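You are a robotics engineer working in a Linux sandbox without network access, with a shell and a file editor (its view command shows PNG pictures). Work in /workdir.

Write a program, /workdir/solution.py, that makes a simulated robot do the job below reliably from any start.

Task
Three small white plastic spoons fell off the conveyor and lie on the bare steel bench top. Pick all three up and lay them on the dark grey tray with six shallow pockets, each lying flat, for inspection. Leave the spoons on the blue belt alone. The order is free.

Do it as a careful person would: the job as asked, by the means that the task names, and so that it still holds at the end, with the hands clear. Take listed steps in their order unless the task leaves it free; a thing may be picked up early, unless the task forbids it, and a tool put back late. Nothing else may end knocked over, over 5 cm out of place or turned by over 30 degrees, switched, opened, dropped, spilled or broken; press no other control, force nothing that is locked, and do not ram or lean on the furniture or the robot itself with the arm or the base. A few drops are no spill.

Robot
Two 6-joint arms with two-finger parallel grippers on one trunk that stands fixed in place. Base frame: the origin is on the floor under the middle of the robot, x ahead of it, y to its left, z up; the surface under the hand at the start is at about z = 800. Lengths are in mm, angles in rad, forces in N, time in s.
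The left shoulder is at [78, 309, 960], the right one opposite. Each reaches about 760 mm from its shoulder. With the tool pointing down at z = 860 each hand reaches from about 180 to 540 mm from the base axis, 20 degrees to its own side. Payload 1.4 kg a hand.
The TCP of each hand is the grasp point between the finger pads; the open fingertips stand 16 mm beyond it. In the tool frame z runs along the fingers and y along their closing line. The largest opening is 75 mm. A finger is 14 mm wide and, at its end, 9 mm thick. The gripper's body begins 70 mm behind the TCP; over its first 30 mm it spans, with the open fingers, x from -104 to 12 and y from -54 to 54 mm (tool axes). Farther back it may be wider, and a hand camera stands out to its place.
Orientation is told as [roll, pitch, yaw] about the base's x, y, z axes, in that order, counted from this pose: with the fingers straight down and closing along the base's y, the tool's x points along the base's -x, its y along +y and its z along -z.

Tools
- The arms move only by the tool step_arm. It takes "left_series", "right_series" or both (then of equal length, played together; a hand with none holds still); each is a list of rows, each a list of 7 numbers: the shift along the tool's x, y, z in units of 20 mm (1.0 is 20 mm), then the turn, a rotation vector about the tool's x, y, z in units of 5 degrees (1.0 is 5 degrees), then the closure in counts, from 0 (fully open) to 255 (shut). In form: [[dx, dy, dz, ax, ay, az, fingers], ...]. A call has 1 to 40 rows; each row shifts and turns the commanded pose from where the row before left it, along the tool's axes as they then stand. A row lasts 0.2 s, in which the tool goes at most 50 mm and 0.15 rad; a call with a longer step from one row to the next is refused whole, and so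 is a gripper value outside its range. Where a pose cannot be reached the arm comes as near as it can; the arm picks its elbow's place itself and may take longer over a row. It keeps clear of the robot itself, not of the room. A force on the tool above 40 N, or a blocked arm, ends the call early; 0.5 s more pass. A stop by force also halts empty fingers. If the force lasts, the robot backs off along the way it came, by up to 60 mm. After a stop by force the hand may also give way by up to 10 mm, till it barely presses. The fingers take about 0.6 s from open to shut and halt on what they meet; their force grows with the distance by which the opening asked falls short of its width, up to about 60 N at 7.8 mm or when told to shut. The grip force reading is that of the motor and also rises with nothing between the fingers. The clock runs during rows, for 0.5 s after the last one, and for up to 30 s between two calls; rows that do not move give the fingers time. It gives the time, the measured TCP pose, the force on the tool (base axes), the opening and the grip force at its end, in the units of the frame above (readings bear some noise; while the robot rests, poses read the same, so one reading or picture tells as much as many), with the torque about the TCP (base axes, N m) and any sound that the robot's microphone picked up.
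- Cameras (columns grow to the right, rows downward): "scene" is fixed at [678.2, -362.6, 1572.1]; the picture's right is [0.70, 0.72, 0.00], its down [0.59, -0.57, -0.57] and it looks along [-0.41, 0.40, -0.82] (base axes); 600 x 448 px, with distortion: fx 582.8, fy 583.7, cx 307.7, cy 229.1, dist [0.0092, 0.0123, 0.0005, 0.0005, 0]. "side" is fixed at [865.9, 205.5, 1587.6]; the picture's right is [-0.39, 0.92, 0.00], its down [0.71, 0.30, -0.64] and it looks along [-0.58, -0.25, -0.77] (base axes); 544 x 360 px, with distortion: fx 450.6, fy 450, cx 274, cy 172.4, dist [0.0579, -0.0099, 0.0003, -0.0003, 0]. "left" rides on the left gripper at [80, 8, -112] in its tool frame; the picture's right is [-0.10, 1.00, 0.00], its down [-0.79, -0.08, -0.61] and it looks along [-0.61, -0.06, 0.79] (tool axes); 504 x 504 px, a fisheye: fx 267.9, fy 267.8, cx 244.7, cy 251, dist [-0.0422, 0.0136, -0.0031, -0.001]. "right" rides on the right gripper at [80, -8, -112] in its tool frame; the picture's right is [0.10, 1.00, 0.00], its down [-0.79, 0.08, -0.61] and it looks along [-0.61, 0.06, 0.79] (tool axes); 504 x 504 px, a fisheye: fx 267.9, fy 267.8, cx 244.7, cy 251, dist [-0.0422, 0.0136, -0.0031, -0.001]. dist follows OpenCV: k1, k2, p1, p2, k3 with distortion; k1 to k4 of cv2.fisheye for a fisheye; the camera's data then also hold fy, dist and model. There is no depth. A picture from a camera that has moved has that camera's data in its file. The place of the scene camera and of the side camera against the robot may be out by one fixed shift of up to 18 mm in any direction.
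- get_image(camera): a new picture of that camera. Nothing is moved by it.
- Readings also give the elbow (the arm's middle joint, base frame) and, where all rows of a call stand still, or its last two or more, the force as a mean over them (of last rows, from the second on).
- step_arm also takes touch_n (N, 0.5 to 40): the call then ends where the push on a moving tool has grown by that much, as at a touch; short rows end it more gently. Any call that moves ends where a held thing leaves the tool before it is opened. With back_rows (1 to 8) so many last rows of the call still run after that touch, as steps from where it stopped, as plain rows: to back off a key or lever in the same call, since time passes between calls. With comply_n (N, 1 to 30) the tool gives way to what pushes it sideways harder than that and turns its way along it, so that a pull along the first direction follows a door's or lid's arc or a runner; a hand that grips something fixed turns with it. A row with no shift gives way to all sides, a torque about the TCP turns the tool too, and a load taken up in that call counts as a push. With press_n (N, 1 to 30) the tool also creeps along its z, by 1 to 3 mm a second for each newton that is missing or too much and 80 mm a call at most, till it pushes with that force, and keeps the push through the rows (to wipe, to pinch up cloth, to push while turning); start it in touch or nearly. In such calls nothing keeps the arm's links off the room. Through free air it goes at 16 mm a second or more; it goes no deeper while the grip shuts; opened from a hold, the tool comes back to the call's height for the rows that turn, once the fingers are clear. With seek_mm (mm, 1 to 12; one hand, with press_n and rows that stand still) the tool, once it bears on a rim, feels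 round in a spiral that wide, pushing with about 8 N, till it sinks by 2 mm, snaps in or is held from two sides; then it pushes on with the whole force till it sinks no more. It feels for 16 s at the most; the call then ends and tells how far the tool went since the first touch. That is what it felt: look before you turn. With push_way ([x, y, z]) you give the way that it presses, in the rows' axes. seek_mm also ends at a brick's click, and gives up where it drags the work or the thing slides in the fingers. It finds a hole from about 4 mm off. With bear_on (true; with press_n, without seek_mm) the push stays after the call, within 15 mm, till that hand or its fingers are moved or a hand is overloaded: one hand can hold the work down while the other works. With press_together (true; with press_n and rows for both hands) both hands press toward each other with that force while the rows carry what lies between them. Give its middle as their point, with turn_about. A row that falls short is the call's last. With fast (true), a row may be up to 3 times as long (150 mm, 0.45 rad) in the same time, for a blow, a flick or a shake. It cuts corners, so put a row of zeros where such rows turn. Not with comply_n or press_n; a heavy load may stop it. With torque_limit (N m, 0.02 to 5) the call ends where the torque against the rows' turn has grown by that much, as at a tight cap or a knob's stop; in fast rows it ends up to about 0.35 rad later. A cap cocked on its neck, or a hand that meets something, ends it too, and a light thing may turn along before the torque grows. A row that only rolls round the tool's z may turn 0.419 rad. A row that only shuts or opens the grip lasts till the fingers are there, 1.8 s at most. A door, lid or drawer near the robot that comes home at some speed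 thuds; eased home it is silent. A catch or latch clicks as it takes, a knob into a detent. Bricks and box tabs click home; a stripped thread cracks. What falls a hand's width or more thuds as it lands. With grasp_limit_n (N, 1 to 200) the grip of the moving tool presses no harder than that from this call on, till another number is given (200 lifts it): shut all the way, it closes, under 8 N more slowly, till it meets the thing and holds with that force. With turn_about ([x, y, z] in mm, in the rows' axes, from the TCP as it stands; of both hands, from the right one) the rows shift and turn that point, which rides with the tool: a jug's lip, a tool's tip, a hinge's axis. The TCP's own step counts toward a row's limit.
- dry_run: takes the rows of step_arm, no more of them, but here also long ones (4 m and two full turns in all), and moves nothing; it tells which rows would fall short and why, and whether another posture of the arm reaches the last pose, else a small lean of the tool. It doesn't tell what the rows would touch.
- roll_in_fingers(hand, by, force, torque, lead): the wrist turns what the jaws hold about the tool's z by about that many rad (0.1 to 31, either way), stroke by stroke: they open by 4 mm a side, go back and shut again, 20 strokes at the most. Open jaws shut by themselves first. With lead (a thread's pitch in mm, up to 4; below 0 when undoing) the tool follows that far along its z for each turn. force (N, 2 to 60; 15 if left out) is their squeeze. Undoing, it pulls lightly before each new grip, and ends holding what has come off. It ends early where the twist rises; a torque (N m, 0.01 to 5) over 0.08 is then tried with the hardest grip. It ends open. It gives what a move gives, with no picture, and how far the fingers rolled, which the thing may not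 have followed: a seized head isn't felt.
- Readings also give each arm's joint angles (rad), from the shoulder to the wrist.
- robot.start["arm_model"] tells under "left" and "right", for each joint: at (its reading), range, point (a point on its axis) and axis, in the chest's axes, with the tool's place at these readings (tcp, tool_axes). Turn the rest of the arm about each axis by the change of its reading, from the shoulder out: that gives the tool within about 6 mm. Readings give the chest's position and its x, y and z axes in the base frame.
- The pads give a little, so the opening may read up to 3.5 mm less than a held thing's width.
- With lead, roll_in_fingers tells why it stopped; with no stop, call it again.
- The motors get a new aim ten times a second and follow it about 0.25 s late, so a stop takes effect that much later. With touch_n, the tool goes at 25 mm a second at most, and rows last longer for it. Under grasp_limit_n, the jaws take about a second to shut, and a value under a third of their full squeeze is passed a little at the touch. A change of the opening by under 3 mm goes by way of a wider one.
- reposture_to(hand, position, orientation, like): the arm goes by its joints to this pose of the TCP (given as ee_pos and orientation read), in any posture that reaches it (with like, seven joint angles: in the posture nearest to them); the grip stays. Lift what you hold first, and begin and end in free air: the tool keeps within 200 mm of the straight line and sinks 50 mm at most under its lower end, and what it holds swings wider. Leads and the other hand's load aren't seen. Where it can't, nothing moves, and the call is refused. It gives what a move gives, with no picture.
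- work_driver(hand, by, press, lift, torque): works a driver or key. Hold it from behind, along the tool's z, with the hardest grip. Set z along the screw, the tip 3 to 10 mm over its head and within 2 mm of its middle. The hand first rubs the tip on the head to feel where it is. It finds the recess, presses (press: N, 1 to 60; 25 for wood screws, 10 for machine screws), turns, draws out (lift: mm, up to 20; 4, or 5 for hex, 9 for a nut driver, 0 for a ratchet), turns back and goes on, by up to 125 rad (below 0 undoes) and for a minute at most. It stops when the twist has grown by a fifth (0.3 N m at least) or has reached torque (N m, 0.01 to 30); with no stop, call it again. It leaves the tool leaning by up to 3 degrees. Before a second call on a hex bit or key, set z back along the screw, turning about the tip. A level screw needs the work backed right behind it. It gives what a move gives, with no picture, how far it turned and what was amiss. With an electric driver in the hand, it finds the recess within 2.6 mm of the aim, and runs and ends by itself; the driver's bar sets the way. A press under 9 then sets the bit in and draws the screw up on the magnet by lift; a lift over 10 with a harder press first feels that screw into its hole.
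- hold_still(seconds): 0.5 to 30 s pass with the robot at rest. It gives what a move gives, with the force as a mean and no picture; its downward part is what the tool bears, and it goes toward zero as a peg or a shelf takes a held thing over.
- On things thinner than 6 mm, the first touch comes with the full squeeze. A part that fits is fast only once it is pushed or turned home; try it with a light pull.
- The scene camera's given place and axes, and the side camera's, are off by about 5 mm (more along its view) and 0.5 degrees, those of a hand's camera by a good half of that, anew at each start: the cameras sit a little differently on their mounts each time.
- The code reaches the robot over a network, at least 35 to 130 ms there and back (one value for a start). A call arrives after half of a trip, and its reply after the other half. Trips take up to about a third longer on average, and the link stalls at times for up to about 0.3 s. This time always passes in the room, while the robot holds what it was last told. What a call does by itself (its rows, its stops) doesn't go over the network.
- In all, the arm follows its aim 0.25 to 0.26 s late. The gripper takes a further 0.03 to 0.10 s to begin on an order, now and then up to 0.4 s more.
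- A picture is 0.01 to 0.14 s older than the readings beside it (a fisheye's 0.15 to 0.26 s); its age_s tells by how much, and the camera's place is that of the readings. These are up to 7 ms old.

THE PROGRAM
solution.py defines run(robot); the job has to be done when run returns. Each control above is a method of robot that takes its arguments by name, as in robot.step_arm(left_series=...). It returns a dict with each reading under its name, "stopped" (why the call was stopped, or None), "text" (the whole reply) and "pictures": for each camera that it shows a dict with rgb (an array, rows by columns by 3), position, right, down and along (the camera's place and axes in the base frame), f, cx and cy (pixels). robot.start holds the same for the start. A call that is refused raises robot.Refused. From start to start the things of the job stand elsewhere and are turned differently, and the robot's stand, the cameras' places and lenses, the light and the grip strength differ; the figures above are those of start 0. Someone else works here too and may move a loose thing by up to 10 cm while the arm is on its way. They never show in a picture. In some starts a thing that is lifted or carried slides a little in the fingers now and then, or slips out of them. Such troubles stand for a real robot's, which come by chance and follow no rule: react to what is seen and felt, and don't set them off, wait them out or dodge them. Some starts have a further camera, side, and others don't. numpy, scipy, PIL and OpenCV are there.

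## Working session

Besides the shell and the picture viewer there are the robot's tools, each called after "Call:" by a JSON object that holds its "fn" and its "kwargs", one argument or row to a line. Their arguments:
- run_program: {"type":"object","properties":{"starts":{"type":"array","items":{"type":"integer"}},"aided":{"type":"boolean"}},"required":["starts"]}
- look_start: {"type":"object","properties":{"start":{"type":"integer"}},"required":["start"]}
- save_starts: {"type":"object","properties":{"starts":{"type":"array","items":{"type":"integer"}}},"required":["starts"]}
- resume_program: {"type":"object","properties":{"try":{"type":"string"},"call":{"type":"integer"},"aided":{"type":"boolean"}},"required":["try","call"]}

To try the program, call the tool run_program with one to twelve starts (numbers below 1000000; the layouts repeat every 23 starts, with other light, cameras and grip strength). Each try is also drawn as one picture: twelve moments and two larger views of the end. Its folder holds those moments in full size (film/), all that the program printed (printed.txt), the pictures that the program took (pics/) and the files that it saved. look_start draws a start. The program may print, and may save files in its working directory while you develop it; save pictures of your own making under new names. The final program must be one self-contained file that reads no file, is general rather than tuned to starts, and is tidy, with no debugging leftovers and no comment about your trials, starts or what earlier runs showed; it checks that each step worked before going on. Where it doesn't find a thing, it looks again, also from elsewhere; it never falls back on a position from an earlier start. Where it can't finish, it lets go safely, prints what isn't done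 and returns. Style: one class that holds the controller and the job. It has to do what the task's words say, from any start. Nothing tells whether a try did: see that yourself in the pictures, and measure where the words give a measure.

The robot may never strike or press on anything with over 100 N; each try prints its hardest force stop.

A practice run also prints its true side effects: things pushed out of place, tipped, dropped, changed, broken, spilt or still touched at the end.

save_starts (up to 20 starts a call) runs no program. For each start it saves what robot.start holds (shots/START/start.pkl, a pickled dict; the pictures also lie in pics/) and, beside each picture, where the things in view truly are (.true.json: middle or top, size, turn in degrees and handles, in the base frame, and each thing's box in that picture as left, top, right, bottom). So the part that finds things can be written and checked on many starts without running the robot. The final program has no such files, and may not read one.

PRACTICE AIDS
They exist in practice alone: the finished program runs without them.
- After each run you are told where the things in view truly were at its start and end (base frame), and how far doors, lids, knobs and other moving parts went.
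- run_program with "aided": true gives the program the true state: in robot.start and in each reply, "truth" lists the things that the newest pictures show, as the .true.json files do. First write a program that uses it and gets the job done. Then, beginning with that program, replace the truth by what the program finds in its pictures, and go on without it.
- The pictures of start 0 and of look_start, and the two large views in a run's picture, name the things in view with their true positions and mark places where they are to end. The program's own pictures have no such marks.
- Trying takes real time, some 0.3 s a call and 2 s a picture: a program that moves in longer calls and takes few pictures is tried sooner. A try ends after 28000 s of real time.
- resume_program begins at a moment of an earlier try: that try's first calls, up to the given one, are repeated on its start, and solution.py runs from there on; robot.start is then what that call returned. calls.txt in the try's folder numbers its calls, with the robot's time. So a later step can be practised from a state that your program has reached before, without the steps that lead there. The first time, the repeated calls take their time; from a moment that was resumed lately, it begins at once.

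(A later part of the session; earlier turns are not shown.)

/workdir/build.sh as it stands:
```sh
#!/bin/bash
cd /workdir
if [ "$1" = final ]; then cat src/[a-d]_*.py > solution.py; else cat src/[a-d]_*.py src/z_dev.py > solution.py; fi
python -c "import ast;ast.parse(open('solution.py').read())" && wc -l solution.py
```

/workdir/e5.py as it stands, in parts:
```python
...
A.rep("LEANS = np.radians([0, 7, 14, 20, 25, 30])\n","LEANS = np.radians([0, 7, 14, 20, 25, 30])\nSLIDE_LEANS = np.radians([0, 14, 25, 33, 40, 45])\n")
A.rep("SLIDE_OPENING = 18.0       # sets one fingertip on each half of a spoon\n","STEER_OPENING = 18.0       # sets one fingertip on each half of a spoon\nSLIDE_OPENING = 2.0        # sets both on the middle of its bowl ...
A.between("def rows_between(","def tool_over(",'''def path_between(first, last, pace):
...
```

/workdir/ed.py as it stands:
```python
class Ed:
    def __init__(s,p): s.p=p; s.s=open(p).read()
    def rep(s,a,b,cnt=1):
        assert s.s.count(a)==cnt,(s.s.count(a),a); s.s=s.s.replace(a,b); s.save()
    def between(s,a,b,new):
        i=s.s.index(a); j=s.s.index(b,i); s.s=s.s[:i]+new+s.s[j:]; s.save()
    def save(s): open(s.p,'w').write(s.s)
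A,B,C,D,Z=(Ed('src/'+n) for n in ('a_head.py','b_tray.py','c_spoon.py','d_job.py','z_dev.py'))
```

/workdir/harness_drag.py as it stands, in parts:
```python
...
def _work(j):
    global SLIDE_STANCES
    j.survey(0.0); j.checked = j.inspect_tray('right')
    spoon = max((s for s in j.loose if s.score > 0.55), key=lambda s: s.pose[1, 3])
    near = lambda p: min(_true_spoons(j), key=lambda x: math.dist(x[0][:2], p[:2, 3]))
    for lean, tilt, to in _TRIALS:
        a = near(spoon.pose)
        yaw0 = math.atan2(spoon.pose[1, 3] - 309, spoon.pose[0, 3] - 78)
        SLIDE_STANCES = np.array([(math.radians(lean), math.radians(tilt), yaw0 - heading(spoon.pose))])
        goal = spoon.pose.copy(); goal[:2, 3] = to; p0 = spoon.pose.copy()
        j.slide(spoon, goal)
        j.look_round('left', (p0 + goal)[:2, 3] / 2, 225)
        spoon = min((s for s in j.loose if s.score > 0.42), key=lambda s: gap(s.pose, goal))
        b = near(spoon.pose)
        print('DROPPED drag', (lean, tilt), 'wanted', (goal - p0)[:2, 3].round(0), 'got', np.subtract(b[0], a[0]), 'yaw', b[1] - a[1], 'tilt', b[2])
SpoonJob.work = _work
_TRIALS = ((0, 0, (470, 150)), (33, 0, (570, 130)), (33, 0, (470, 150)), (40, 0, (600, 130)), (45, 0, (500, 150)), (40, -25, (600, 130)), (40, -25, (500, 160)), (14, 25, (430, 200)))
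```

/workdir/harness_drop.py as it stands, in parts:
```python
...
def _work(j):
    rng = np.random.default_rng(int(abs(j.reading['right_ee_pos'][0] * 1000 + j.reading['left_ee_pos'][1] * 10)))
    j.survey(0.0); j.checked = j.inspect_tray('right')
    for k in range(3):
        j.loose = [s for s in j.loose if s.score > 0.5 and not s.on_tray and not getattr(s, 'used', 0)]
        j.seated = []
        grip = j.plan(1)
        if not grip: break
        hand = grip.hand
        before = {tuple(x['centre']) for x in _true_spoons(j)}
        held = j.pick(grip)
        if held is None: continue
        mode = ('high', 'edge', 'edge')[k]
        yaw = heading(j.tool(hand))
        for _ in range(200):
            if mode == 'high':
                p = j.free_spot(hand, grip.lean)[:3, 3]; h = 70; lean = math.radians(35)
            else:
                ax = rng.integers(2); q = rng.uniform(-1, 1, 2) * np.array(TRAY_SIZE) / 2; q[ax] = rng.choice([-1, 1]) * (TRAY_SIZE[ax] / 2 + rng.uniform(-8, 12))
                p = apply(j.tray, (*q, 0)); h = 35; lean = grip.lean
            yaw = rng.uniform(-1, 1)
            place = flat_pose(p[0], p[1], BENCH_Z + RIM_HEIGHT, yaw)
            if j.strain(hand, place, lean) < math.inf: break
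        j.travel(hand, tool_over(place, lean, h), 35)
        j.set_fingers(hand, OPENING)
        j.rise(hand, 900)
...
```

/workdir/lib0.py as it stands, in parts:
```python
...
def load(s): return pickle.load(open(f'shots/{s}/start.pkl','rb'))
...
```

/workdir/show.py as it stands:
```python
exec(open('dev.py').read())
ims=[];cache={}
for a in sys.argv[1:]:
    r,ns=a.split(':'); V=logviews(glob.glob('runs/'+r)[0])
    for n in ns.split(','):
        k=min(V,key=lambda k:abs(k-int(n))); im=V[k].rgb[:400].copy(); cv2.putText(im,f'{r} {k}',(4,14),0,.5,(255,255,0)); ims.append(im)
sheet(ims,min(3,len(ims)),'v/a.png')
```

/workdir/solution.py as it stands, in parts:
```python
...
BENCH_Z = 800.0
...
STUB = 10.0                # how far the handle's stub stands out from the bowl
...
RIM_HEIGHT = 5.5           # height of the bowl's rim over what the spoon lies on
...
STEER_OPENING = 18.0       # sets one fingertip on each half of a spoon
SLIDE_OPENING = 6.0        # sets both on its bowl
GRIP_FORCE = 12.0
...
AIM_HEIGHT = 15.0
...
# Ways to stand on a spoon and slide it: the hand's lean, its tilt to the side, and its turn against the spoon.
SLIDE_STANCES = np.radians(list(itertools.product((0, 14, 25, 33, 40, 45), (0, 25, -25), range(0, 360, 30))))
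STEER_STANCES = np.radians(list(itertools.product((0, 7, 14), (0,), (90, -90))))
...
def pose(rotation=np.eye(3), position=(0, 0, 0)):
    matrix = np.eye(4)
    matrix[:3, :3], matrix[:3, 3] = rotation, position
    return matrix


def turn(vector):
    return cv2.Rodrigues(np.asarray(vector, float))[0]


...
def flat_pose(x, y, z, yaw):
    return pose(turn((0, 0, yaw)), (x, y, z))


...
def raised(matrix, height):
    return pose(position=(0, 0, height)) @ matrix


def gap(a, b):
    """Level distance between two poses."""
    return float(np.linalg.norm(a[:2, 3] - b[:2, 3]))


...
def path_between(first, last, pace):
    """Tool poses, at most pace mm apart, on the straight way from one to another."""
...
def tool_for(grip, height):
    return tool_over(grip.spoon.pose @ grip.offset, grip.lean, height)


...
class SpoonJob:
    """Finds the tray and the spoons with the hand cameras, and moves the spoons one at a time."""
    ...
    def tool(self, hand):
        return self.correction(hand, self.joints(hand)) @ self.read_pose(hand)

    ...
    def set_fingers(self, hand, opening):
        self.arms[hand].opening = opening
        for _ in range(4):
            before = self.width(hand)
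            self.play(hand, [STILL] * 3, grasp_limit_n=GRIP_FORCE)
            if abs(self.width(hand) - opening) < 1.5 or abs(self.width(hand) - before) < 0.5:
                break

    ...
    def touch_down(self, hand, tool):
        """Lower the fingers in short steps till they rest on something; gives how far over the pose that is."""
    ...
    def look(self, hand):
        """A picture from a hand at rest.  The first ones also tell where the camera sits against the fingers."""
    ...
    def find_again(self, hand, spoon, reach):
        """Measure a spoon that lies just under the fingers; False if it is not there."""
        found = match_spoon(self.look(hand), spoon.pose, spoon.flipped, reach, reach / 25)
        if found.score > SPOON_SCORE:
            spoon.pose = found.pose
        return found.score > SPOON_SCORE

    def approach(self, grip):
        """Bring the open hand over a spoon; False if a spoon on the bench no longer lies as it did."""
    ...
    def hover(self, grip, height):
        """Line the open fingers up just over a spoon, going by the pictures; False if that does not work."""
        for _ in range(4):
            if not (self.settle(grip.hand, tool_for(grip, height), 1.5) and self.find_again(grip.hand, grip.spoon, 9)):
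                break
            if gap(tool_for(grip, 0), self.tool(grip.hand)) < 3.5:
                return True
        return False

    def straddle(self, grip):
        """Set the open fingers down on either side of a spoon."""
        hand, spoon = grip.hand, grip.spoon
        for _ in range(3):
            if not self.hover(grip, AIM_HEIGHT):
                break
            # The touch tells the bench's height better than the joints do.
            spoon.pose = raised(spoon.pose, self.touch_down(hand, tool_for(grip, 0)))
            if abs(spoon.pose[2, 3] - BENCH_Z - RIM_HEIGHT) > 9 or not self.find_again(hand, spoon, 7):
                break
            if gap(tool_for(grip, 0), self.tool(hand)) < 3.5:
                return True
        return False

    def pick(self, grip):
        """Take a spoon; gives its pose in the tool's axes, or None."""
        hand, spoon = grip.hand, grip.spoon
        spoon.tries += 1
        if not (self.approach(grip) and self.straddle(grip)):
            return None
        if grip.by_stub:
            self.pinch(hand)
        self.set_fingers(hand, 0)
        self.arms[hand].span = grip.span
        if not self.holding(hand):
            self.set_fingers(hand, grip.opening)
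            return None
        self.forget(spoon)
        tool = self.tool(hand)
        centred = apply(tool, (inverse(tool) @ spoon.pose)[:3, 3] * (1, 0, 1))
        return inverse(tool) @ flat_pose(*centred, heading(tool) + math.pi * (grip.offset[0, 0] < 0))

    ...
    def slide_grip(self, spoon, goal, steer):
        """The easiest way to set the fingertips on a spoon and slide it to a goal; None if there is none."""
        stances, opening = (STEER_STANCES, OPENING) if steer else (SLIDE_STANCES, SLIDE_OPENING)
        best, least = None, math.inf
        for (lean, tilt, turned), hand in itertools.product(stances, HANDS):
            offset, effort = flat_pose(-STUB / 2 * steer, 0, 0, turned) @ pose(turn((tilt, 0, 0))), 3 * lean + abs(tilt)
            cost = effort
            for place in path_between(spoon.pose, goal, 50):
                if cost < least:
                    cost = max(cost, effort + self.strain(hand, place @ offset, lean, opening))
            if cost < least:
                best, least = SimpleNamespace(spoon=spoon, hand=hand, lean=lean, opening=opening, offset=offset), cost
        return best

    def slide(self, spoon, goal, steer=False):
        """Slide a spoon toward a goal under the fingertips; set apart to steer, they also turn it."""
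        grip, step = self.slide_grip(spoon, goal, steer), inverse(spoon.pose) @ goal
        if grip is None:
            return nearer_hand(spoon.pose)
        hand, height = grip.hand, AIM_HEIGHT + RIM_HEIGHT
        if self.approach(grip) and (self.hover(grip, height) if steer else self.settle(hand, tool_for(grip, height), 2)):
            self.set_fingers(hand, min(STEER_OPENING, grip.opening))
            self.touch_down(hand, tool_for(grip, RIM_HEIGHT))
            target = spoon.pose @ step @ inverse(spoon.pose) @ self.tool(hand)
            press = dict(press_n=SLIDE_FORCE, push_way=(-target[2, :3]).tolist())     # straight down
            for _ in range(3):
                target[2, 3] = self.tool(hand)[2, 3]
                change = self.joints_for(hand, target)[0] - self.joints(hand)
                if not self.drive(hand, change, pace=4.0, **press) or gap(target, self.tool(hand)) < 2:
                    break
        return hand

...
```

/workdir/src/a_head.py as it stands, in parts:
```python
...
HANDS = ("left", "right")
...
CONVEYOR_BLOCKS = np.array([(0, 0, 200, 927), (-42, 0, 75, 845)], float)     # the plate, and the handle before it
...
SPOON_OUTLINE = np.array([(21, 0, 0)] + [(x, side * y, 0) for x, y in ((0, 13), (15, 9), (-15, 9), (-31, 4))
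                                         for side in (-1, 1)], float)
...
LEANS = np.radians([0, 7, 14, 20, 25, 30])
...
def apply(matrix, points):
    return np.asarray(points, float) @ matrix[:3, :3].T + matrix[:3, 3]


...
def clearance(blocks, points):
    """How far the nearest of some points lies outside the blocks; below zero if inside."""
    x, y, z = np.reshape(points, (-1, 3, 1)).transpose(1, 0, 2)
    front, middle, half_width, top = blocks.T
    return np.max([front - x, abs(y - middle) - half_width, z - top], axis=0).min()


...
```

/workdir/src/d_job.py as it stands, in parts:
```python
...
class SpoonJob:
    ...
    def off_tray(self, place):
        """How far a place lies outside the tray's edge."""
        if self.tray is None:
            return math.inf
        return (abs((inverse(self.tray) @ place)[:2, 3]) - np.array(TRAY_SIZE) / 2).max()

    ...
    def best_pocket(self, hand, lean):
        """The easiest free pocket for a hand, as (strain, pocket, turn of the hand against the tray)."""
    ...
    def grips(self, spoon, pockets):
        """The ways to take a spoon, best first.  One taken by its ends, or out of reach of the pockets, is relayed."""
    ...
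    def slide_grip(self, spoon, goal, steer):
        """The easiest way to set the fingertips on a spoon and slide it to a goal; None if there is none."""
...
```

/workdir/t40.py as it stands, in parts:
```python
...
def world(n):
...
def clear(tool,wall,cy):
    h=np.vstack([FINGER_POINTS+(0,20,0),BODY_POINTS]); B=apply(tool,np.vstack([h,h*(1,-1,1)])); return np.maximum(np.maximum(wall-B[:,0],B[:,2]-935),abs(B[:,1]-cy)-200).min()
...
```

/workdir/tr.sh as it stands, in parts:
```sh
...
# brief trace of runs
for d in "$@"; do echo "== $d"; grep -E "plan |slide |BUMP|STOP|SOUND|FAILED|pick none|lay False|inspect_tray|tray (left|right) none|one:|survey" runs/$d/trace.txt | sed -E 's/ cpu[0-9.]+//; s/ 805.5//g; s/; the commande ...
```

Call:
{"fn": "run_program", "kwargs": {
  "starts": [0],
  "aided": true
}}

```text
start 0: the program ran to its end; ended at 314 s after 209 calls; force stops 1, the hardest at 40 N; side effects: none; picture: runs/029_start0/film.png
truly, at the start (base frame, mm): plastic spoon middle [538.0, 152.0, 803.0], turned -21.0 degrees; sample tray middle [432.0, -23.0, 805.0], turned -85.0 degrees; plastic spoon middle [382.0, -265.0, 803.0], turned 163.0 degrees; plastic spoon middle [392.0, -158.0, 803.0], turned 15.0 degrees; tare key middle [533.0, 407.0, 836.0], slid to -0.0 (shut 0.0, open 2.0); sample cup middle [546.0, 300.0, 828.0], turned -90.0 degrees; bench scale middle [601.0, 450.0, 821.0], turned -90.0 degrees; batch card middle [551.0, 625.0, 801.0], turned -86.0 degrees; catch tray middle [704.0, -171.0, 825.0], turned -90.0 degrees; tub lid middle [671.0, 305.0, 856.0], turned -90.0 degrees; scrap cup middle [625.0, -485.0, 828.0], turned -90.0 degrees; batch tub middle [671.0, 305.0, 829.0], turned -90.0 degrees
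truly, at the end (base frame, mm): plastic spoon middle [437.0, 200.0, 803.0], turned -36.0 degrees; sample tray middle [432.0, -23.0, 805.0], turned -85.0 degrees; plastic spoon middle [382.0, -265.0, 803.0], turned 163.0 degrees; plastic spoon middle [392.0, -158.0, 803.0], turned 15.0 degrees; tare key middle [533.0, 407.0, 836.0], slid to -0.0 (shut 0.0, open 2.0); sample cup middle [546.0, 300.0, 828.0], turned -90.0 degrees; bench scale middle [601.0, 450.0, 821.0], turned -90.0 degrees; scrap cup middle [625.0, -485.0, 828.0], turned -90.0 degrees
truly, parts that move: tare key slides from 0 (shut) to 2 (open) mm: -0 at the start, -0 to -0 on the way, -0 at the end; encoder arm turns from 0 (shut) to 100 (open) degrees: -0 at the start, -0 to -0 on the way, -0 at the end; measuring wheel turns from 0 (shut) to 360 (open) degrees: -0 at the start, -0 to -0 on the way, -0 at the end; start button slides from 0 (shut) to 4 (open) mm: -0 at the start, -0 to -0 on the way, -0 at the end
Not done: 0 of 3 spoons lie on the tray, 0 of them flat in a pocket.
```

```bash
cd /workdir && ls runs | tail -1; grep -E "slide_grip|BUMP|STOP|FAILED|PRESS|touch_down|DROPPED" runs/029_start0/trace.txt | sed -E 's/ cpu[0-9.]+//; s/ 805.5//g; s/; the commanded pose.*//' | uniq | cut -c1-150
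```

```text
029_start0
[43-43 t80] slide_grip none
DROPPED drag (0, 0) wanted [ 59. 304.] got [146. 310.   0.] yaw -36.0 tilt 0
[51-51 t90] slide_grip left heading -18 lean 33 tilt 0 clear 77
[61-67 t116] touch_down h 4.3 [-2.2  0.  -4.4] [ 0.8  3.3 -0.1] deg F [-1.5, 0.2, 0.8]
[67-68 t118] drive PRESS True at (573.2 133.4 826.4 -15) F [-8.3, 3.6, 2.9]
[68-69 t119] drive PRESS True at (573.8 131.6 826.3 -15) F [-5.3, 3.1, 4.2]
[69-70 t120] drive PRESS True at (573.3 131.4 826.3 -16) F [0.3, 1.1, 3.2]
DROPPED drag (33, 0) wanted [ 12. -22.] got [  8. -19.   0.] yaw -2.0 tilt 0
[80-80 t126] slide_grip left heading -20 lean 33 tilt 0 clear 67
[88-94 t148] touch_down h 4.0 [-2.2  0.5 -4.7] [ 0.7  2.5 -0.2] deg F [1.8, -0.8, 0.1]
[94-95 t153] drive PRESS True at (504.2 128.6 824.4 -16) F [3.5, 0.0, 7.3]
[95-96 t156] drive PRESS True at (480.6 138.5 824.0 -16) F [2.2, -1.4, 5.6]
[96-97 t158] drive PRESS True at (467.0 143.3 823.8 -16) F [1.7, -0.5, 6.7]
DROPPED drag (33, 0) wanted [-97.  15.] got [-108.   21.    0.] yaw 1.0 tilt 0
[107-107 t164] slide_grip left heading -22 lean 40 tilt 0 clear 167
[113-119 t184] touch_down h 7.8 [ 2.  -1.4 -8. ] [ 0.3  6.9 -0.4] deg F [-3.2, 1.0, -0.7]
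   STOP 120 stopped in row 11 (left hand): the force on the tool passed its limit at 40 N (the readings are from after the stop)
[120-120 t187] bumped BUMP [0.0, 0.0, 1.1] [0.02, 0.03, 0.0]
[119-120 t187] drive PRESS False at (484.7 147.2 819.3 -22) F [0.0, 0.0, 1.1]
DROPPED drag (40, 0) wanted [143. -26.] got [0. 0. 0.] yaw 3.0 tilt 0
[128-128 t191] slide_grip left heading -20 lean 45 tilt 0 clear 85
DROPPED drag (45, 0) wanted [-69.  17.] got [0. 0. 0.] yaw 0.0 tilt 0
[139-139 t205] slide_grip left heading -22 lean 40 tilt -25 clear 166
[145-151 t225] touch_down h 2.8 [-1.6  0.3 -2.7] [-2.7  4.4 -1.3] deg F [-4.5, 0.9, 0.9]
[151-152 t232] drive PRESS True at (599.4 133.6 822.4 -24) F [-7.2, 1.8, 2.6]
DROPPED drag (40, -25) wanted [143. -25.] got [ 2. -6.  0.] yaw -6.0 tilt 0
[161-161 t238] slide_grip left heading -23 lean 40 tilt -25 clear 160
[168-174 t259] touch_down h 2.9 [-0.6  1.1 -3. ] [-2.6  4.2 -1. ] deg F [-1.9, 0.3, 0.0]
[174-175 t262] drive PRESS True at (476.2 158.9 821.8 -24) F [-10.3, 1.5, 7.3]
[175-176 t264] drive PRESS True at (517.9 172.5 820.8 -24) F [-1.8, 1.2, 3.4]
[176-177 t266] drive PRESS True at (516.3 169.3 820.8 -25) F [2.2, 2.6, 4.8]
DROPPED drag (40, -25) wanted [42. 12.] got [-1. -5.  0.] yaw -3.0 tilt 0
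[186-186 t272] slide_grip left heading -24 lean 14 tilt 25 clear 124
[192-197 t292] touch_down h 2.9 [ 0.1 -0.4 -3.1] [0.4 0.5 0.5] deg F [-1.2, -1.0, 2.9]
[197-198 t296] drive PRESS True at (453.0 177.3 824.5 -21) F [2.9, -4.2, 5.0]
[198-199 t298] drive PRESS True at (435.1 195.2 823.4 -23) F [-2.0, 0.1, 3.5]
[199-200 t299] drive PRESS True at (434.0 195.1 823.2 -24) F [1.7, -0.6, 4.6]
DROPPED drag (14, 25) wanted [-26.  57.] got [-2. 57.  0.] yaw -8.0 tilt 0
```

```bash
cd /workdir && python - <<'E'
s=open('harness_drag.py').read()
s=s[:s.index('_TRIALS = ((0')]+'''_TRIALS = ((40, 0, (500, 150)), (25, 0, (560, 130)), (40, -25, (490, 150)), (25, 0, (560, 130)), (45, 0, (490, 150)), (25, 0, (560, 130)), (33, -25, (490, 150)))
_td = SpoonJob.touch_down
def _td2(j, hand, tool):
    h = _td(j, hand, tool); j.look(hand); print('DROPPED view', j.robot.n); return h
SpoonJob.touch_down = _td2
'''
s=s.replace("spoon = max((s for s in j.loose if s.score > 0.55), key=lambda s: s.pose[1, 3])","spoon = max((s for s in j.loose if s.score > 0.5), key=lambda s: s.pose[1, 3])")
open('harness_drag.py','w').write(s)
E
./build.sh && cat harness_drag.py >> solution.py; grep -E "note_spoons|\] survey" runs/029_start0/trace.txt | sed -E 's/ cpu[0-9.]+//; s/ 805.5//g' | cut -c1-170 | sed -n '8,30p'
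```

```text
1349 solution.py
[0-38 t48] survey [ 660. -172.] (557.4 152.3 -23)0.44/0 (410.6 -153.6 15)0.59/0 (389.6 -261.5 163)0.60/0 (495.0 -96.3 6)0.31/0F
[47-47 t90] note_spoons (558.1 152.2 -22)0.44/0 (410.6 -153.6 15)0.59/0 (389.6 -261.5 163)0.60/0 (495.0 -96.3 6)0.31/0F (377.3 -10.2 -85)0.32/0F
[57-57 t105] note_spoons (560.1 151.8 -19)0.50/0 (410.6 -153.6 15)0.59/0 (389.6 -261.5 163)0.60/0 (495.0 -96.3 6)0.31/0F (377.3 -10.2 -85)0.32/0F
[76-76 t126] note_spoons (567.2 134.9 -23)0.61/0 (410.6 -153.6 15)0.59/0 (389.6 -261.5 163)0.60/0 (495.0 -96.3 6)0.31/0F (377.3 -10.2 -85)0.32/0F
[84-84 t136] note_spoons (569.2 132.8 -20)0.44/0 (410.6 -153.6 15)0.59/0 (389.6 -261.5 163)0.60/0 (495.0 -96.3 6)0.31/0F (377.3 -10.2 -85)0.32/0F
[103-103 t164] note_spoons (569.2 132.8 -20)0.44/0 (410.6 -153.6 15)0.59/0 (389.6 -261.5 163)0.60/0 (495.0 -96.3 6)0.31/0F (377.3 -10.2 -85)0.32/0F (457.3 156.1 -21)0.73/
[110-110 t174] note_spoons (569.2 132.8 -20)0.44/0 (410.6 -153.6 15)0.59/0 (389.6 -261.5 163)0.60/0 (495.0 -96.3 6)0.31/0F (377.3 -10.2 -85)0.32/0F (459.8 152.6 -22)0.44/
[124-124 t191] note_spoons (569.2 132.8 -20)0.44/0 (410.6 -153.6 15)0.59/0 (389.6 -261.5 163)0.60/0 (495.0 -96.3 6)0.31/0F (377.3 -10.2 -85)0.32/0F (457.6 156.3 -20)0.73/
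[131-131 t200] note_spoons (410.6 -153.6 15)0.59/0 (389.6 -261.5 163)0.60/0 (495.0 -96.3 6)0.31/0F (377.3 -10.2 -85)0.32/0F (457.6 156.3 -20)0.73/0
[135-135 t205] note_spoons (410.6 -153.6 15)0.59/0 (389.6 -261.5 163)0.60/0 (495.0 -96.3 6)0.31/0F (377.3 -10.2 -85)0.32/0F (456.9 154.9 -20)0.73/0
[142-142 t214] note_spoons (410.6 -153.6 15)0.59/0 (389.6 -261.5 163)0.60/0 (495.0 -96.3 6)0.31/0F (377.3 -10.2 -85)0.32/0F (459.8 153.6 -22)0.47/0
[157-157 t238] note_spoons (410.6 -153.6 15)0.59/0 (389.6 -261.5 163)0.60/0 (495.0 -96.3 6)0.31/0F (377.3 -10.2 -85)0.32/0F (458.2 147.8 -26)0.72/0
[165-165 t249] note_spoons (410.6 -153.6 15)0.59/0 (389.6 -261.5 163)0.60/0 (495.0 -96.3 6)0.31/0F (377.3 -10.2 -85)0.32/0F (461.9 146.2 -27)0.46/0
[182-182 t272] note_spoons (410.6 -153.6 15)0.59/0 (389.6 -261.5 163)0.60/0 (495.0 -96.3 6)0.31/0F (377.3 -10.2 -85)0.32/0F (456.4 142.9 -28)0.68/0
[189-189 t282] note_spoons (410.6 -153.6 15)0.59/0 (389.6 -261.5 163)0.60/0 (495.0 -96.3 6)0.31/0F (377.3 -10.2 -85)0.32/0F (459.0 143.9 -28)0.51/0
[206-206 t305] note_spoons (410.6 -153.6 15)0.59/0 (389.6 -261.5 163)0.60/0 (495.0 -96.3 6)0.31/0F (377.3 -10.2 -85)0.32/0F (455.3 201.7 -36)0.61/0
```

Call:
{"fn": "run_program", "kwargs": {
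  "starts": [20],
  "aided": true
}}

```text
start 20: the program ran to its end; ended at 342 s after 226 calls; force stops 0; side effects: none; picture: runs/030_start20/film.png
truly, at the start (base frame, mm): plastic spoon middle [573.0, 139.0, 803.0], turned -156.0 degrees; sample tray middle [386.0, 27.0, 805.0], turned 179.0 degrees; plastic spoon middle [486.0, -189.0, 803.0], turned -20.0 degrees; plastic spoon middle [364.0, -284.0, 803.0], turned 148.0 degrees; tare key middle [562.0, 439.0, 836.0], slid to -0.0 (shut 0.0, open 2.0); sample cup middle [575.0, 332.0, 828.0], turned -90.0 degrees; bench scale middle [630.0, 482.0, 821.0], turned -90.0 degrees; catch tray middle [654.0, -171.0, 825.0], turned -90.0 degrees; batch card middle [580.0, 657.0, 801.0], turned -86.0 degrees
truly, at the end (base frame, mm): plastic spoon middle [570.0, 133.0, 803.0], turned -165.0 degrees; sample tray middle [386.0, 27.0, 805.0], turned 179.0 degrees; plastic spoon middle [486.0, -189.0, 803.0], turned -20.0 degrees; plastic spoon middle [364.0, -284.0, 803.0], turned 148.0 degrees; tare key middle [562.0, 439.0, 836.0], slid to -0.0 (shut 0.0, open 2.0); sample cup middle [575.0, 332.0, 828.0], turned -90.0 degrees; scrap cup middle [575.0, -485.0, 828.0], turned -90.0 degrees; start button middle [572.0, -605.0, 874.0], slid to -0.0 (shut 0.0, open 4.0); bench scale middle [630.0, 482.0, 821.0], turned -90.0 degrees
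truly, parts that move: tare key slides from 0 (shut) to 2 (open) mm: -0 at the start, -0 to -0 on the way, -0 at the end; start button slides from 0 (shut) to 4 (open) mm: -0 at the start, -0 to -0 on the way, -0 at the end; encoder arm turns from 0 (shut) to 100 (open) degrees: -0 at the start, -0 to -0 on the way, -0 at the end; measuring wheel turns from 0 (shut) to 360 (open) degrees: -0 at the start, -0 to -0 on the way, -0 at the end
Not done: 0 of 3 spoons lie on the tray, 0 of them flat in a pocket.
```

```bash
cd /workdir && ls runs | tail -1; grep -E "slide_grip|BUMP|STOP|FAILED|PRESS|touch_down|DROPPED|settle" runs/030_start20/trace.txt | sed -E 's/ cpu[0-9.]+//; s/ 805.5//g; s/; the commanded pose.*//' | uniq | cut -c1-150; python show.py 030_start20:$(grep "DROPPED view" runs/030_start20/trace.txt | awk '{print $3}' | paste -sd,)
```

```text
030_start20
[49-49 t88] slide_grip left heading -20 lean 40 tilt 0 clear 47
DROPPED drag (40, 0) wanted [-65.  23.] got [-63. -55.   0.] yaw 3.0 tilt 0
[64-64 t110] slide_grip left heading -29 lean 25 tilt 0 clear 35
[67-70 t126] settle [ 0.7 -0.   0.9] [0.4 0.7 0. ] deg F [1.7, -1.2, 1.5]
[71-77 t133] touch_down h 3.2 [-1.2  0.1 -3.3] [1.2 2.2 0. ] deg F [-1.7, 0.7, 1.1]
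DROPPED view 79
[79-80 t139] drive PRESS True at (561.5 122.6 825.9 -31) F [-7.0, 0.1, 3.0]
[80-81 t141] drive PRESS True at (566.3 131.2 826.0 -30) F [-5.9, 0.0, 3.4]
[81-82 t142] drive PRESS True at (565.9 131.0 825.9 -30) F [-2.3, -0.4, 3.9]
DROPPED drag (25, 0) wanted [60. 59.] got [55. 54.  0.] yaw -4.0 tilt 0
[91-91 t147] slide_grip left heading -21 lean 40 tilt -25 clear 98
[94-97 t164] settle [ 0.5 -0.   1.8] [-0.3  1.2 -0.3] deg F [-5.0, 0.4, 1.8]
[98-105 t171] touch_down h 4.7 [-3.   0.7 -5.4] [-0.5  4.1 -0.8] deg F [4.9, 0.8, 2.4]
DROPPED view 108
[108-109 t178] drive PRESS True at (523.1 152.3 816.7 -28) F [6.6, -3.3, 4.6]
[109-110 t180] drive PRESS True at (512.9 157.0 816.7 -25) F [5.7, -2.8, 3.4]
[110-111 t182] drive PRESS True at (499.8 161.1 817.2 -24) F [9.7, -1.0, 4.0]
DROPPED drag (40, -25) wanted [-66.  24.] got [ 3. -7.  0.] yaw -1.0 tilt 0
[120-120 t189] slide_grip left heading -22 lean 25 tilt 0 clear 25
[123-125 t203] settle [-0.2 -0.5  1. ] [-0.3  0.3  0.1] deg F [-5.4, 2.7, 2.1]
[126-132 t209] touch_down h 3.6 [-1.2  0.1 -4. ] [0.5 1.3 0. ] deg F [-5.3, 1.9, -0.3]
DROPPED view 134
[134-135 t212] drive PRESS True at (560.7 121.7 826.7 -21) F [8.1, -4.9, 3.2]
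[135-136 t214] drive PRESS True at (562.2 128.2 826.0 -21) F [-3.1, -1.2, 4.0]
[136-137 t215] drive PRESS True at (562.1 128.7 826.1 -21) F [-2.9, -0.1, 3.1]
DROPPED drag (25, 0) wanted [ 0. 13.] got [-1. 12.  0.] yaw -3.0 tilt 0
[147-147 t221] slide_grip left heading -20 lean 45 tilt 0 clear 53
[150-152 t237] settle [-1.7 -0.8 -0.5] [ 0.4  2.  -0.1] deg F [1.1, 0.4, 1.9]
[153-160 t244] touch_down h 3.0 [ 1.3 -0.4 -4.1] [2.2 6.  0.1] deg F [-3.5, 1.0, 0.9]
DROPPED view 162
[163-163 t250] bumped BUMP [7.9, -1.5, 5.0] [0.31, 1.14, -0.14]
[162-163 t250] drive PRESS False at (519.6 142.7 831.1 -20) F [7.9, -1.5, 5.0]
DROPPED drag (45, 0) wanted [-70.  21.] got [-1. -1.  0.] yaw 1.0 tilt 0
[172-172 t256] slide_grip left heading -20 lean 25 tilt 0 clear 38
[175-181 t275] settle [-0.9  0.8 -0.6] [0.2 0.6 0.3] deg F [0.3, 0.1, -1.2]
[182-189 t283] touch_down h 3.6 [-1.5  0.2 -3.6] [0.7 2.  0. ] deg F [-2.5, 0.4, 1.6]
DROPPED view 191
[191-192 t285] drive PRESS True at (558.1 132.9 826.4 -22) F [-7.9, 1.5, 0.9]
DROPPED drag (25, 0) wanted [2. 0.] got [2. 0. 0.] yaw 0.0 tilt 0
[201-201 t290] slide_grip left heading -21 lean 33 tilt -25 clear 97
[205-207 t308] settle [-0.8  0.   1. ] [-0.2  1.1 -0.1] deg F [6.4, 0.1, 1.3]
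[208-213 t314] touch_down h 3.8 [-1.7  0.4 -4.1] [ 0.3  2.  -0.3] deg F [0.4, 0.7, 0.7]
DROPPED view 215
[215-216 t320] drive PRESS True at (541.0 145.8 817.3 -27) F [7.5, -2.7, 2.5]
[216-217 t323] drive PRESS True at (512.9 152.4 818.5 -22) F [10.9, -1.4, 4.4]
[217-218 t325] drive PRESS True at (491.1 157.2 819.2 -20) F [7.4, -0.8, 5.4]
DROPPED drag (33, -25) wanted [-71.  22.] got [ 2. -9.  0.] yaw -5.0 tilt 0
```

View /workdir/v/a.png

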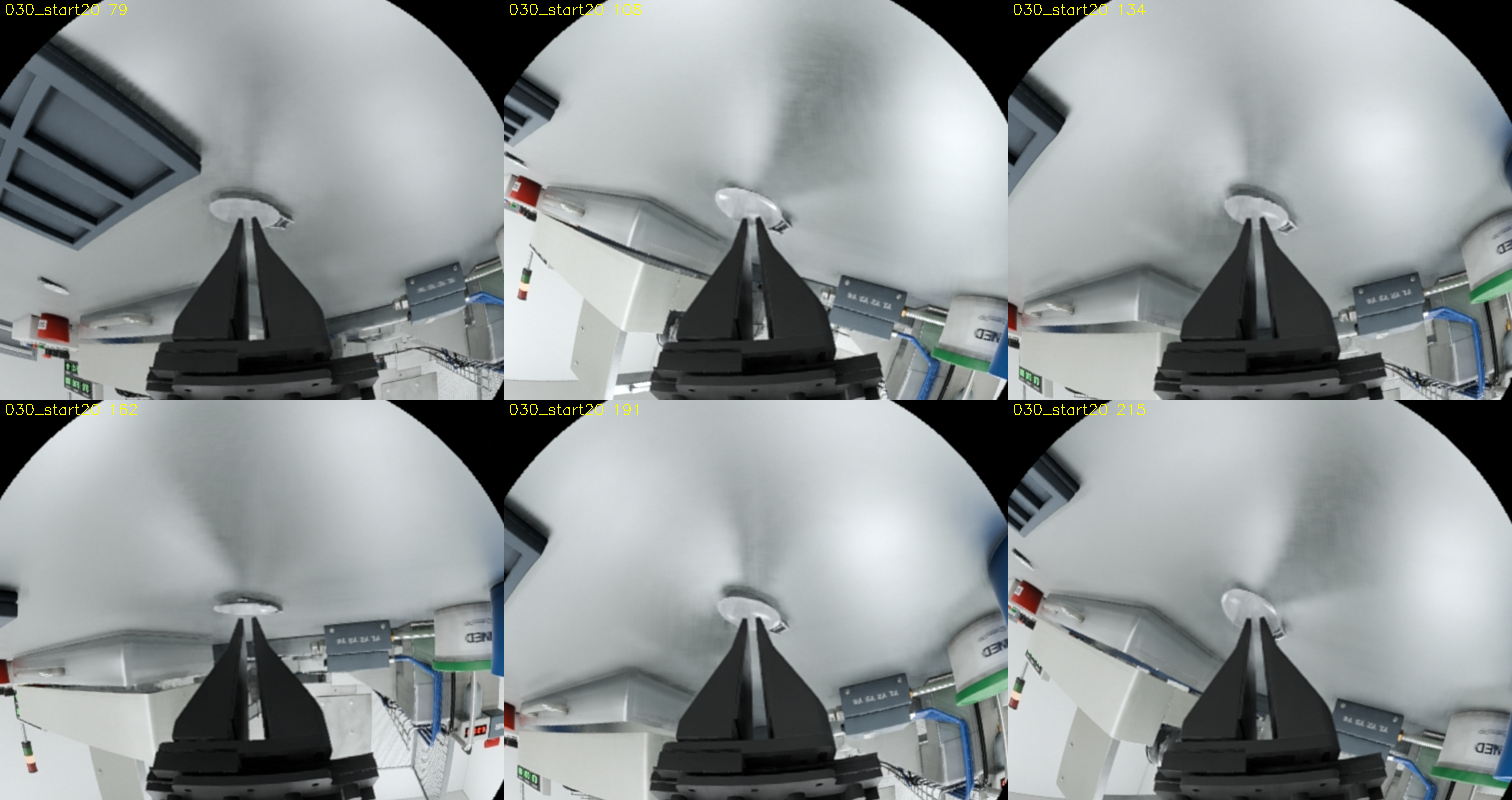

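```bash
cd /workdir && cat > e9.py <<'E'
from ed import *
A.rep("(0, 14, 25, 33, 40, 45)","(0, 14, 25, 33, 40)")
A.rep("SLIDE_OPENING = 6.0        # sets both on its bowl","SLIDE_OPENING = 2.0        # sets both on the middle of its bowl")
D.between("    def straddle(","    def pick(",'''    def alight(self, grip, height=0.0):
        """Set the fingers down on either side of a spoon or, with its height given, on top of it."""
        hand, spoon = grip.hand, grip.spoon
        for _ in range(3):
            if not self.hover(grip, AIM_HEIGHT + height / 2):
                break
            # The touch tells the bench's height better than the joints do.
            spoon.pose = raised(spoon.pose, self.touch_down(hand, tool_for(grip, height)))
            if abs(spoon.pose[2, 3] - BENCH_Z - RIM_HEIGHT) > 9 or not self.find_again(hand, spoon, 7 + height):
                break
            if gap(tool_for(grip, height), self.tool(hand)) < 3.5:
                return True
        return False

''')
D.rep("if gap(tool_for(grip, 0), self.tool(grip.hand)) < 3.5:","if gap(tool_for(grip, height), self.tool(grip.hand)) < 3.5:")
D.rep("self.straddle(grip)","self.alight(grip)")
D.between("            offset, effort = ","            for place in path_between(spoon",'''            lower_tip = pose(position=(0, 4 * np.sign(tilt), 0))
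            offset = flat_pose(-STUB / 2 * steer, 0, 0, turned) @ pose(turn((tilt, 0, 0))) @ lower_tip
            cost = effort = 3 * lean + abs(tilt)
''')
D.between("        hand, height = grip.hand, AIM_HEIGHT + RIM_HEIGHT","            target = spoon.pose @ step",'''        hand = grip.hand
        if not self.approach(grip):
            return hand
        if steer and self.hover(grip, AIM_HEIGHT + RIM_HEIGHT):
            self.set_fingers(hand, STEER_OPENING)
            self.touch_down(hand, tool_for(grip, RIM_HEIGHT))
        elif steer or not self.alight(grip, RIM_HEIGHT):
            return hand
        if True:
''')
E
python e9.py && python - <<'E'
s=open('/workdir/harness_drag.py').read()
s=s[:s.index('_TRIALS = ((40')]+'''_TRIALS = ((40, 0, (490, 150)), (25, 0, (560, 130)), (40, -25, (490, 150)), (25, 0, (560, 130)), (33, -25, (490, 150)), (25, 0, (560, 130)), (25, 25, (490, 150)), (0, 0, (420, 190)))
'''
open('/workdir/harness_drag.py','w').write(s)
E
./build.sh && cat harness_drag.py >> solution.py
```

```text
1355 solution.py
```

Call:
{"fn": "run_program", "kwargs": {
  "starts": [43],
  "aided": true
}}

```text
start 43: the program ran to its end; ended at 398 s after 329 calls; force stops 0; side effects: none; picture: runs/031_start43/film.png
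truly, at the start (base frame, mm): plastic spoon middle [573.0, 139.0, 803.0], turned -156.0 degrees; sample tray middle [386.0, 27.0, 805.0], turned 179.0 degrees; plastic spoon middle [486.0, -189.0, 803.0], turned -20.0 degrees; plastic spoon middle [364.0, -284.0, 803.0], turned 148.0 degrees; tare key middle [562.0, 439.0, 836.0], slid to -0.0 (shut 0.0, open 2.0); sample cup middle [575.0, 332.0, 828.0], turned -90.0 degrees; bench scale middle [630.0, 482.0, 821.0], turned -90.0 degrees; batch card middle [580.0, 657.0, 801.0], turned -86.0 degrees; catch tray middle [654.0, -171.0, 825.0], turned -90.0 degrees
truly, at the end (base frame, mm): plastic spoon middle [570.0, 142.0, 803.0], turned -129.0 degrees; sample tray middle [386.0, 27.0, 805.0], turned 179.0 degrees; plastic spoon middle [486.0, -189.0, 803.0], turned -20.0 degrees; plastic spoon middle [364.0, -284.0, 803.0], turned 148.0 degrees; tare key middle [562.0, 439.0, 836.0], slid to -0.0 (shut 0.0, open 2.0); sample cup middle [575.0, 332.0, 828.0], turned -90.0 degrees; scrap cup middle [575.0, -485.0, 828.0], turned -90.0 degrees; start button middle [572.0, -605.0, 874.0], slid to -0.0 (shut 0.0, open 4.0); bench scale middle [630.0, 482.0, 821.0], turned -90.0 degrees
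truly, parts that move: tare key slides from 0 (shut) to 2 (open) mm: -0 at the start, -0 to -0 on the way, -0 at the end; start button slides from 0 (shut) to 4 (open) mm: -0 at the start, -0 to -0 on the way, -0 at the end; encoder arm turns from 0 (shut) to 100 (open) degrees: -0 at the start, -0 to -0 on the way, -0 at the end; measuring wheel turns from 0 (shut) to 360 (open) degrees: -0 at the start, -0 to -0 on the way, -0 at the end
Not done: 0 of 3 spoons lie on the tray, 0 of them flat in a pocket.
```

```bash
cd /workdir && ls runs | tail -1; grep -E "slide_grip|BUMP|STOP|FAILED|PRESS|touch_down|DROPPED|match" runs/031_start43/trace.txt | sed -E 's/ cpu[0-9.]+//; s/ 805.5//g; s/; the commanded pose.*//; s/^\[[^]]*\] //' | uniq | cut -c1-110
```

```text
031_start43
slide_grip left heading -21 lean 40 tilt 0 clear 50
     match 0.41 (570.7 122.8 -150) moved (-1.2 0.7 0.0 6)
touch_down h 3.2 [-0.1  1.2 -3.1] [ 1.1  3.6 -0.2] deg F [-8.3, 2.4, 1.0]
     match 0.43 (565.3 124.5 808.7 -159) moved (3.9 -4.1 0.0 -8)
     match 0.59 (566.3 125.9 808.7 -158) moved (-1.5 -1.0 0.0 1)
touch_down h 0.0 [-0.6 -0.7 -0.3] [1.7 5.2 0. ] deg F [1.4, -1.2, -1.3]
     match 0.36 (566.9 126.4 808.7 -159) moved (-0.7 -0.2 0.0 -1)
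bumped BUMP [5.1, -1.9, 5.8] [0.32, 0.84, 0.11]
drive PRESS False at (521.7 144.6 815.1 -21) F [5.1, -1.9, 5.8]
DROPPED drag (40, 0) wanted [-76.  24.] got [-1.  0.  0.] yaw 6.0 tilt 0
slide_grip left heading -21 lean 25 tilt 0 clear 37
     match 0.58 (568.5 126.7 -153) moved (-1.5 0.7 0.0 -2)
touch_down h 3.2 [-1.1 -0.3 -3.5] [0.5 1.5 0.1] deg F [0.1, -0.9, 1.8]
     match 0.68 (566.2 128.0 808.7 -151) moved (1.6 -2.2 0.0 2)
     match 0.75 (565.9 125.1 808.7 -151) moved (1.6 2.4 0.0 -0)
touch_down h 1.1 [-0.2  1.4 -1.4] [0.4 1.5 0.1] deg F [8.9, -1.9, -1.1]
     match 0.70 (564.0 125.5 809.8 -152) moved (1.5 -1.2 0.0 -1)
drive PRESS True at (562.9 127.6 826.5 -21) F [6.8, -3.4, 3.2]
drive PRESS True at (562.2 126.3 826.4 -21) F [2.7, -1.0, 1.1]
drive PRESS True at (562.0 128.6 826.1 -21) F [4.4, -2.7, 3.7]
DROPPED drag (25, 0) wanted [-5.  5.] got [-4.  2.  0.] yaw 1.0 tilt 0
slide_grip left heading -21 lean 40 tilt -25 clear 102
     match 0.45 (567.1 124.4 -154) moved (-1.7 2.7 0.0 -5)
     match 0.50 (568.4 125.7 -155) moved (-1.7 -0.6 0.0 -1)
touch_down h 3.3 [-0.7  1.6 -3.6] [-1.1  6.7 -1.5] deg F [-1.8, -0.3, 1.4]
     match 0.42 (561.3 127.1 808.8 -153) moved (5.8 -4.2 0.0 2)
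     match 0.56 (557.4 128.0 808.8 -151) moved (3.1 -2.6 0.0 2)
     match 0.47 (558.6 128.5 808.8 -152) moved (-1.3 0.2 0.0 -2)
touch_down h 1.7 [-0.1  1.2 -1.1] [-0.5  1.7 -0.5] deg F [-0.5, 0.2, -1.5]
     match 0.41 (558.9 121.8 810.5 -156) moved (2.8 6.1 0.0 -4)
     match 0.50 (560.0 122.4 810.5 -153) moved (-1.2 -0.1 0.0 3)
touch_down h -2.8 [-2.2  0.8  1.9] [-0.3  1.8 -0.2] deg F [-2.2, -0.7, 0.6]
     match 0.32 (564.6 117.3 807.7 -151) moved (-1.8 6.7 0.0 2)
DROPPED drag (40, -25) wanted [-73.  23.] got [  7. -16.   0.] yaw -4.0 tilt 0
slide_grip left heading -22 lean 25 tilt 0 clear 23
     match 0.58 (570.3 110.4 -153) moved (-1.3 0.3 0.0 1)
touch_down h 3.8 [-1.2 -0.8 -4.3] [ 0.4  0.7 -0.1] deg F [0.9, -1.3, 0.2]
     match 0.70 (567.5 112.9 809.3 -154) moved (1.4 -3.5 0.0 -1)
     match 0.76 (568.9 112.5 809.3 -153) moved (-1.2 0.9 0.0 1)
touch_down h 1.2 [-1.5  0.5 -0.7] [0.7 1.8 0.2] deg F [7.5, -2.2, 0.4]
     match 0.70 (566.7 112.6 810.5 -155) moved (2.0 -1.0 0.0 -1)
     match 0.77 (566.3 113.2 810.5 -155) moved (0.1 -0.7 0.0 -0)
touch_down h -1.1 [-0.3  0.4  0.8] [0.4 1.1 0.2] deg F [-0.3, 0.1, 0.1]
     match 0.69 (568.7 111.8 809.4 -154) moved (-1.5 2.3 0.0 1)
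drive PRESS True at (562.7 118.5 826.0 -23) F [5.9, -3.8, 2.9]
drive PRESS True at (555.5 137.9 820.0 -22) F [-3.3, -0.8, 1.7]
drive PRESS True at (554.7 136.2 819.2 -22) F [-5.6, 2.0, 6.3]
DROPPED drag (25, 0) wanted [-8. 19.] got [3. 4. 0.] yaw 5.0 tilt 0
slide_grip left heading -22 lean 33 tilt -25 clear 82
     match 0.56 (574.6 111.5 -153) moved (0.2 2.6 0.0 -2)
touch_down h 3.5 [-0.8 -0.5 -3.5] [ 0.2  2.1 -0.2] deg F [-4.4, 0.5, 1.0]
     match 0.29 (564.8 120.9 809.0 -132) moved (4.5 -12.8 0.0 21)
DROPPED drag (33, -25) wanted [-83.  37.] got [-15.   5.   0.] yaw 19.0 tilt 0
slide_grip left heading -22 lean 25 tilt 0 clear 30
     match 0.60 (560.2 118.2 -132) moved (-1.7 0.8 0.0 -2)
touch_down h 3.8 [-2.   2.1 -4. ] [0.7 1.8 0.1] deg F [-7.1, 2.7, -2.1]
     match 0.70 (555.3 119.2 809.3 -129) moved (2.6 -4.3 0.0 4)
     match 0.80 (555.2 119.6 809.3 -129) moved (-0.3 -0.3 0.0 -1)
touch_down h 0.2 [-1.6 -0.6  0.1] [ 0.5  2.1 -0.2] deg F [-4.3, 2.5, -1.3]
     match 0.69 (556.2 120.1 809.5 -129) moved (-1.0 0.4 0.0 0)
drive PRESS True at (558.8 126.2 826.2 -21) F [5.4, -4.0, 2.7]
drive PRESS True at (560.5 132.4 825.8 -21) F [-1.5, -1.5, 3.5]
drive PRESS True at (560.0 132.6 826.2 -21) F [1.0, -1.5, 3.4]
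DROPPED drag (25, 0) wanted [ 3. 12.] got [7. 8. 0.] yaw 0.0 tilt 0
slide_grip none
DROPPED drag (25, 25) wanted [-76.  24.] got [0. 0. 0.] yaw 0.0 tilt 0
slide_grip none
DROPPED drag (0, 0) wanted [-145.   61.] got [0. 0. 0.] yaw 0.0 tilt 0
```

```bash
cd /workdir && cat > t55.py <<'E'
exec(open('t40.py').read().split("def clear(")[0])
from multiprocessing import Pool
def one(n):
    global SLIDE_STANCES
    rng=np.random.default_rng(n); wall,cy,tray,sp=world(n); out=[]
    j=SpoonJob(SimpleNamespace(start=load(n))); j.tray=tray; j.conveyor=CONVEYOR_BLOCKS+(wall-2,cy,0,0)
    pockets={(h,l):j.best_pocket(h,l)[0] for h in HANDS for l in LEANS}
    for p in sp:
        k=0
        while k<12:
            a=rng.uniform(0,7); q=pose(position=rng.uniform(50,100)*np.array([math.cos(a),math.sin(a),0]))@p@flat_pose(0,0,0,rng.uniform(-.5,.5))
            O=apply(q,SPOON_OUTLINE)
            if clearance(j.conveyor,O)<10 or min(j.off_tray(pose(position=o)) for o in O)<5: continue
            k+=1
            if q[0,3]<400: out.append((n,'grip',0,0,0)); continue
            s=SimpleNamespace(pose=q,score=.6,tries=0,flipped=False); j.loose=[s]
            g=j.grips(s,pockets); kind='grip' if g and g[0].cost<6 else None
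            if not kind:
                goal=pose(position=(-50,0,0))@q; kind='none'
                for name,leans,tilts in (('slide33',(0,14,25,33),(0,)),('slide37',(37,),(0,)),('tilt',(0,14,25,33),(25,-25))):
                    SLIDE_STANCES=np.radians(list(itertools.product(leans,tilts,range(0,360,15))))
                    if j.slide_grip(s,goal,False): kind=name; break
            out.append((n,kind,round(q[0,3]-wall),round(q[1,3]-cy),round(math.hypot(q[0,3]-78,309-abs(q[1,3])))))
    return out
if __name__=='__main__':
    with Pool(2) as P: R=sum(P.map(one,range(23)),[])
    from collections import Counter
    print(Counter(r[1] for r in R))
    for kind in ('slide33','slide37','tilt','none'): print(kind,[(r[0],*r[2:]) for r in R if r[1]==kind])
E
time python t55.py
```

```text
Counter({'grip': 810, 'slide33': 13, 'slide37': 4, 'tilt': 1})
slide33 [(2, -74, 31, 453), (6, -75, 93, 527), (6, -75, -46, 469), (6, -61, 126, 552), (8, -70, 142, 493), (8, -61, 123, 512), (12, -46, 235, 497), (12, -4, 281, 527), (15, -67, -94, 464), (18, -76, -20, 460), (20, 46, 371, 577), (20, -74, 45, 483), (22, -62, -135, 413)]
slide37 [(12, -25, 235, 517), (12, -33, 193, 523), (15, -51, -128, 474), (20, -14, 229, 566)]
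tilt [(20, 43, 254, 607)]
none []
real	1m50.813s
user	3m21.261s
sys	0m0.270s
```

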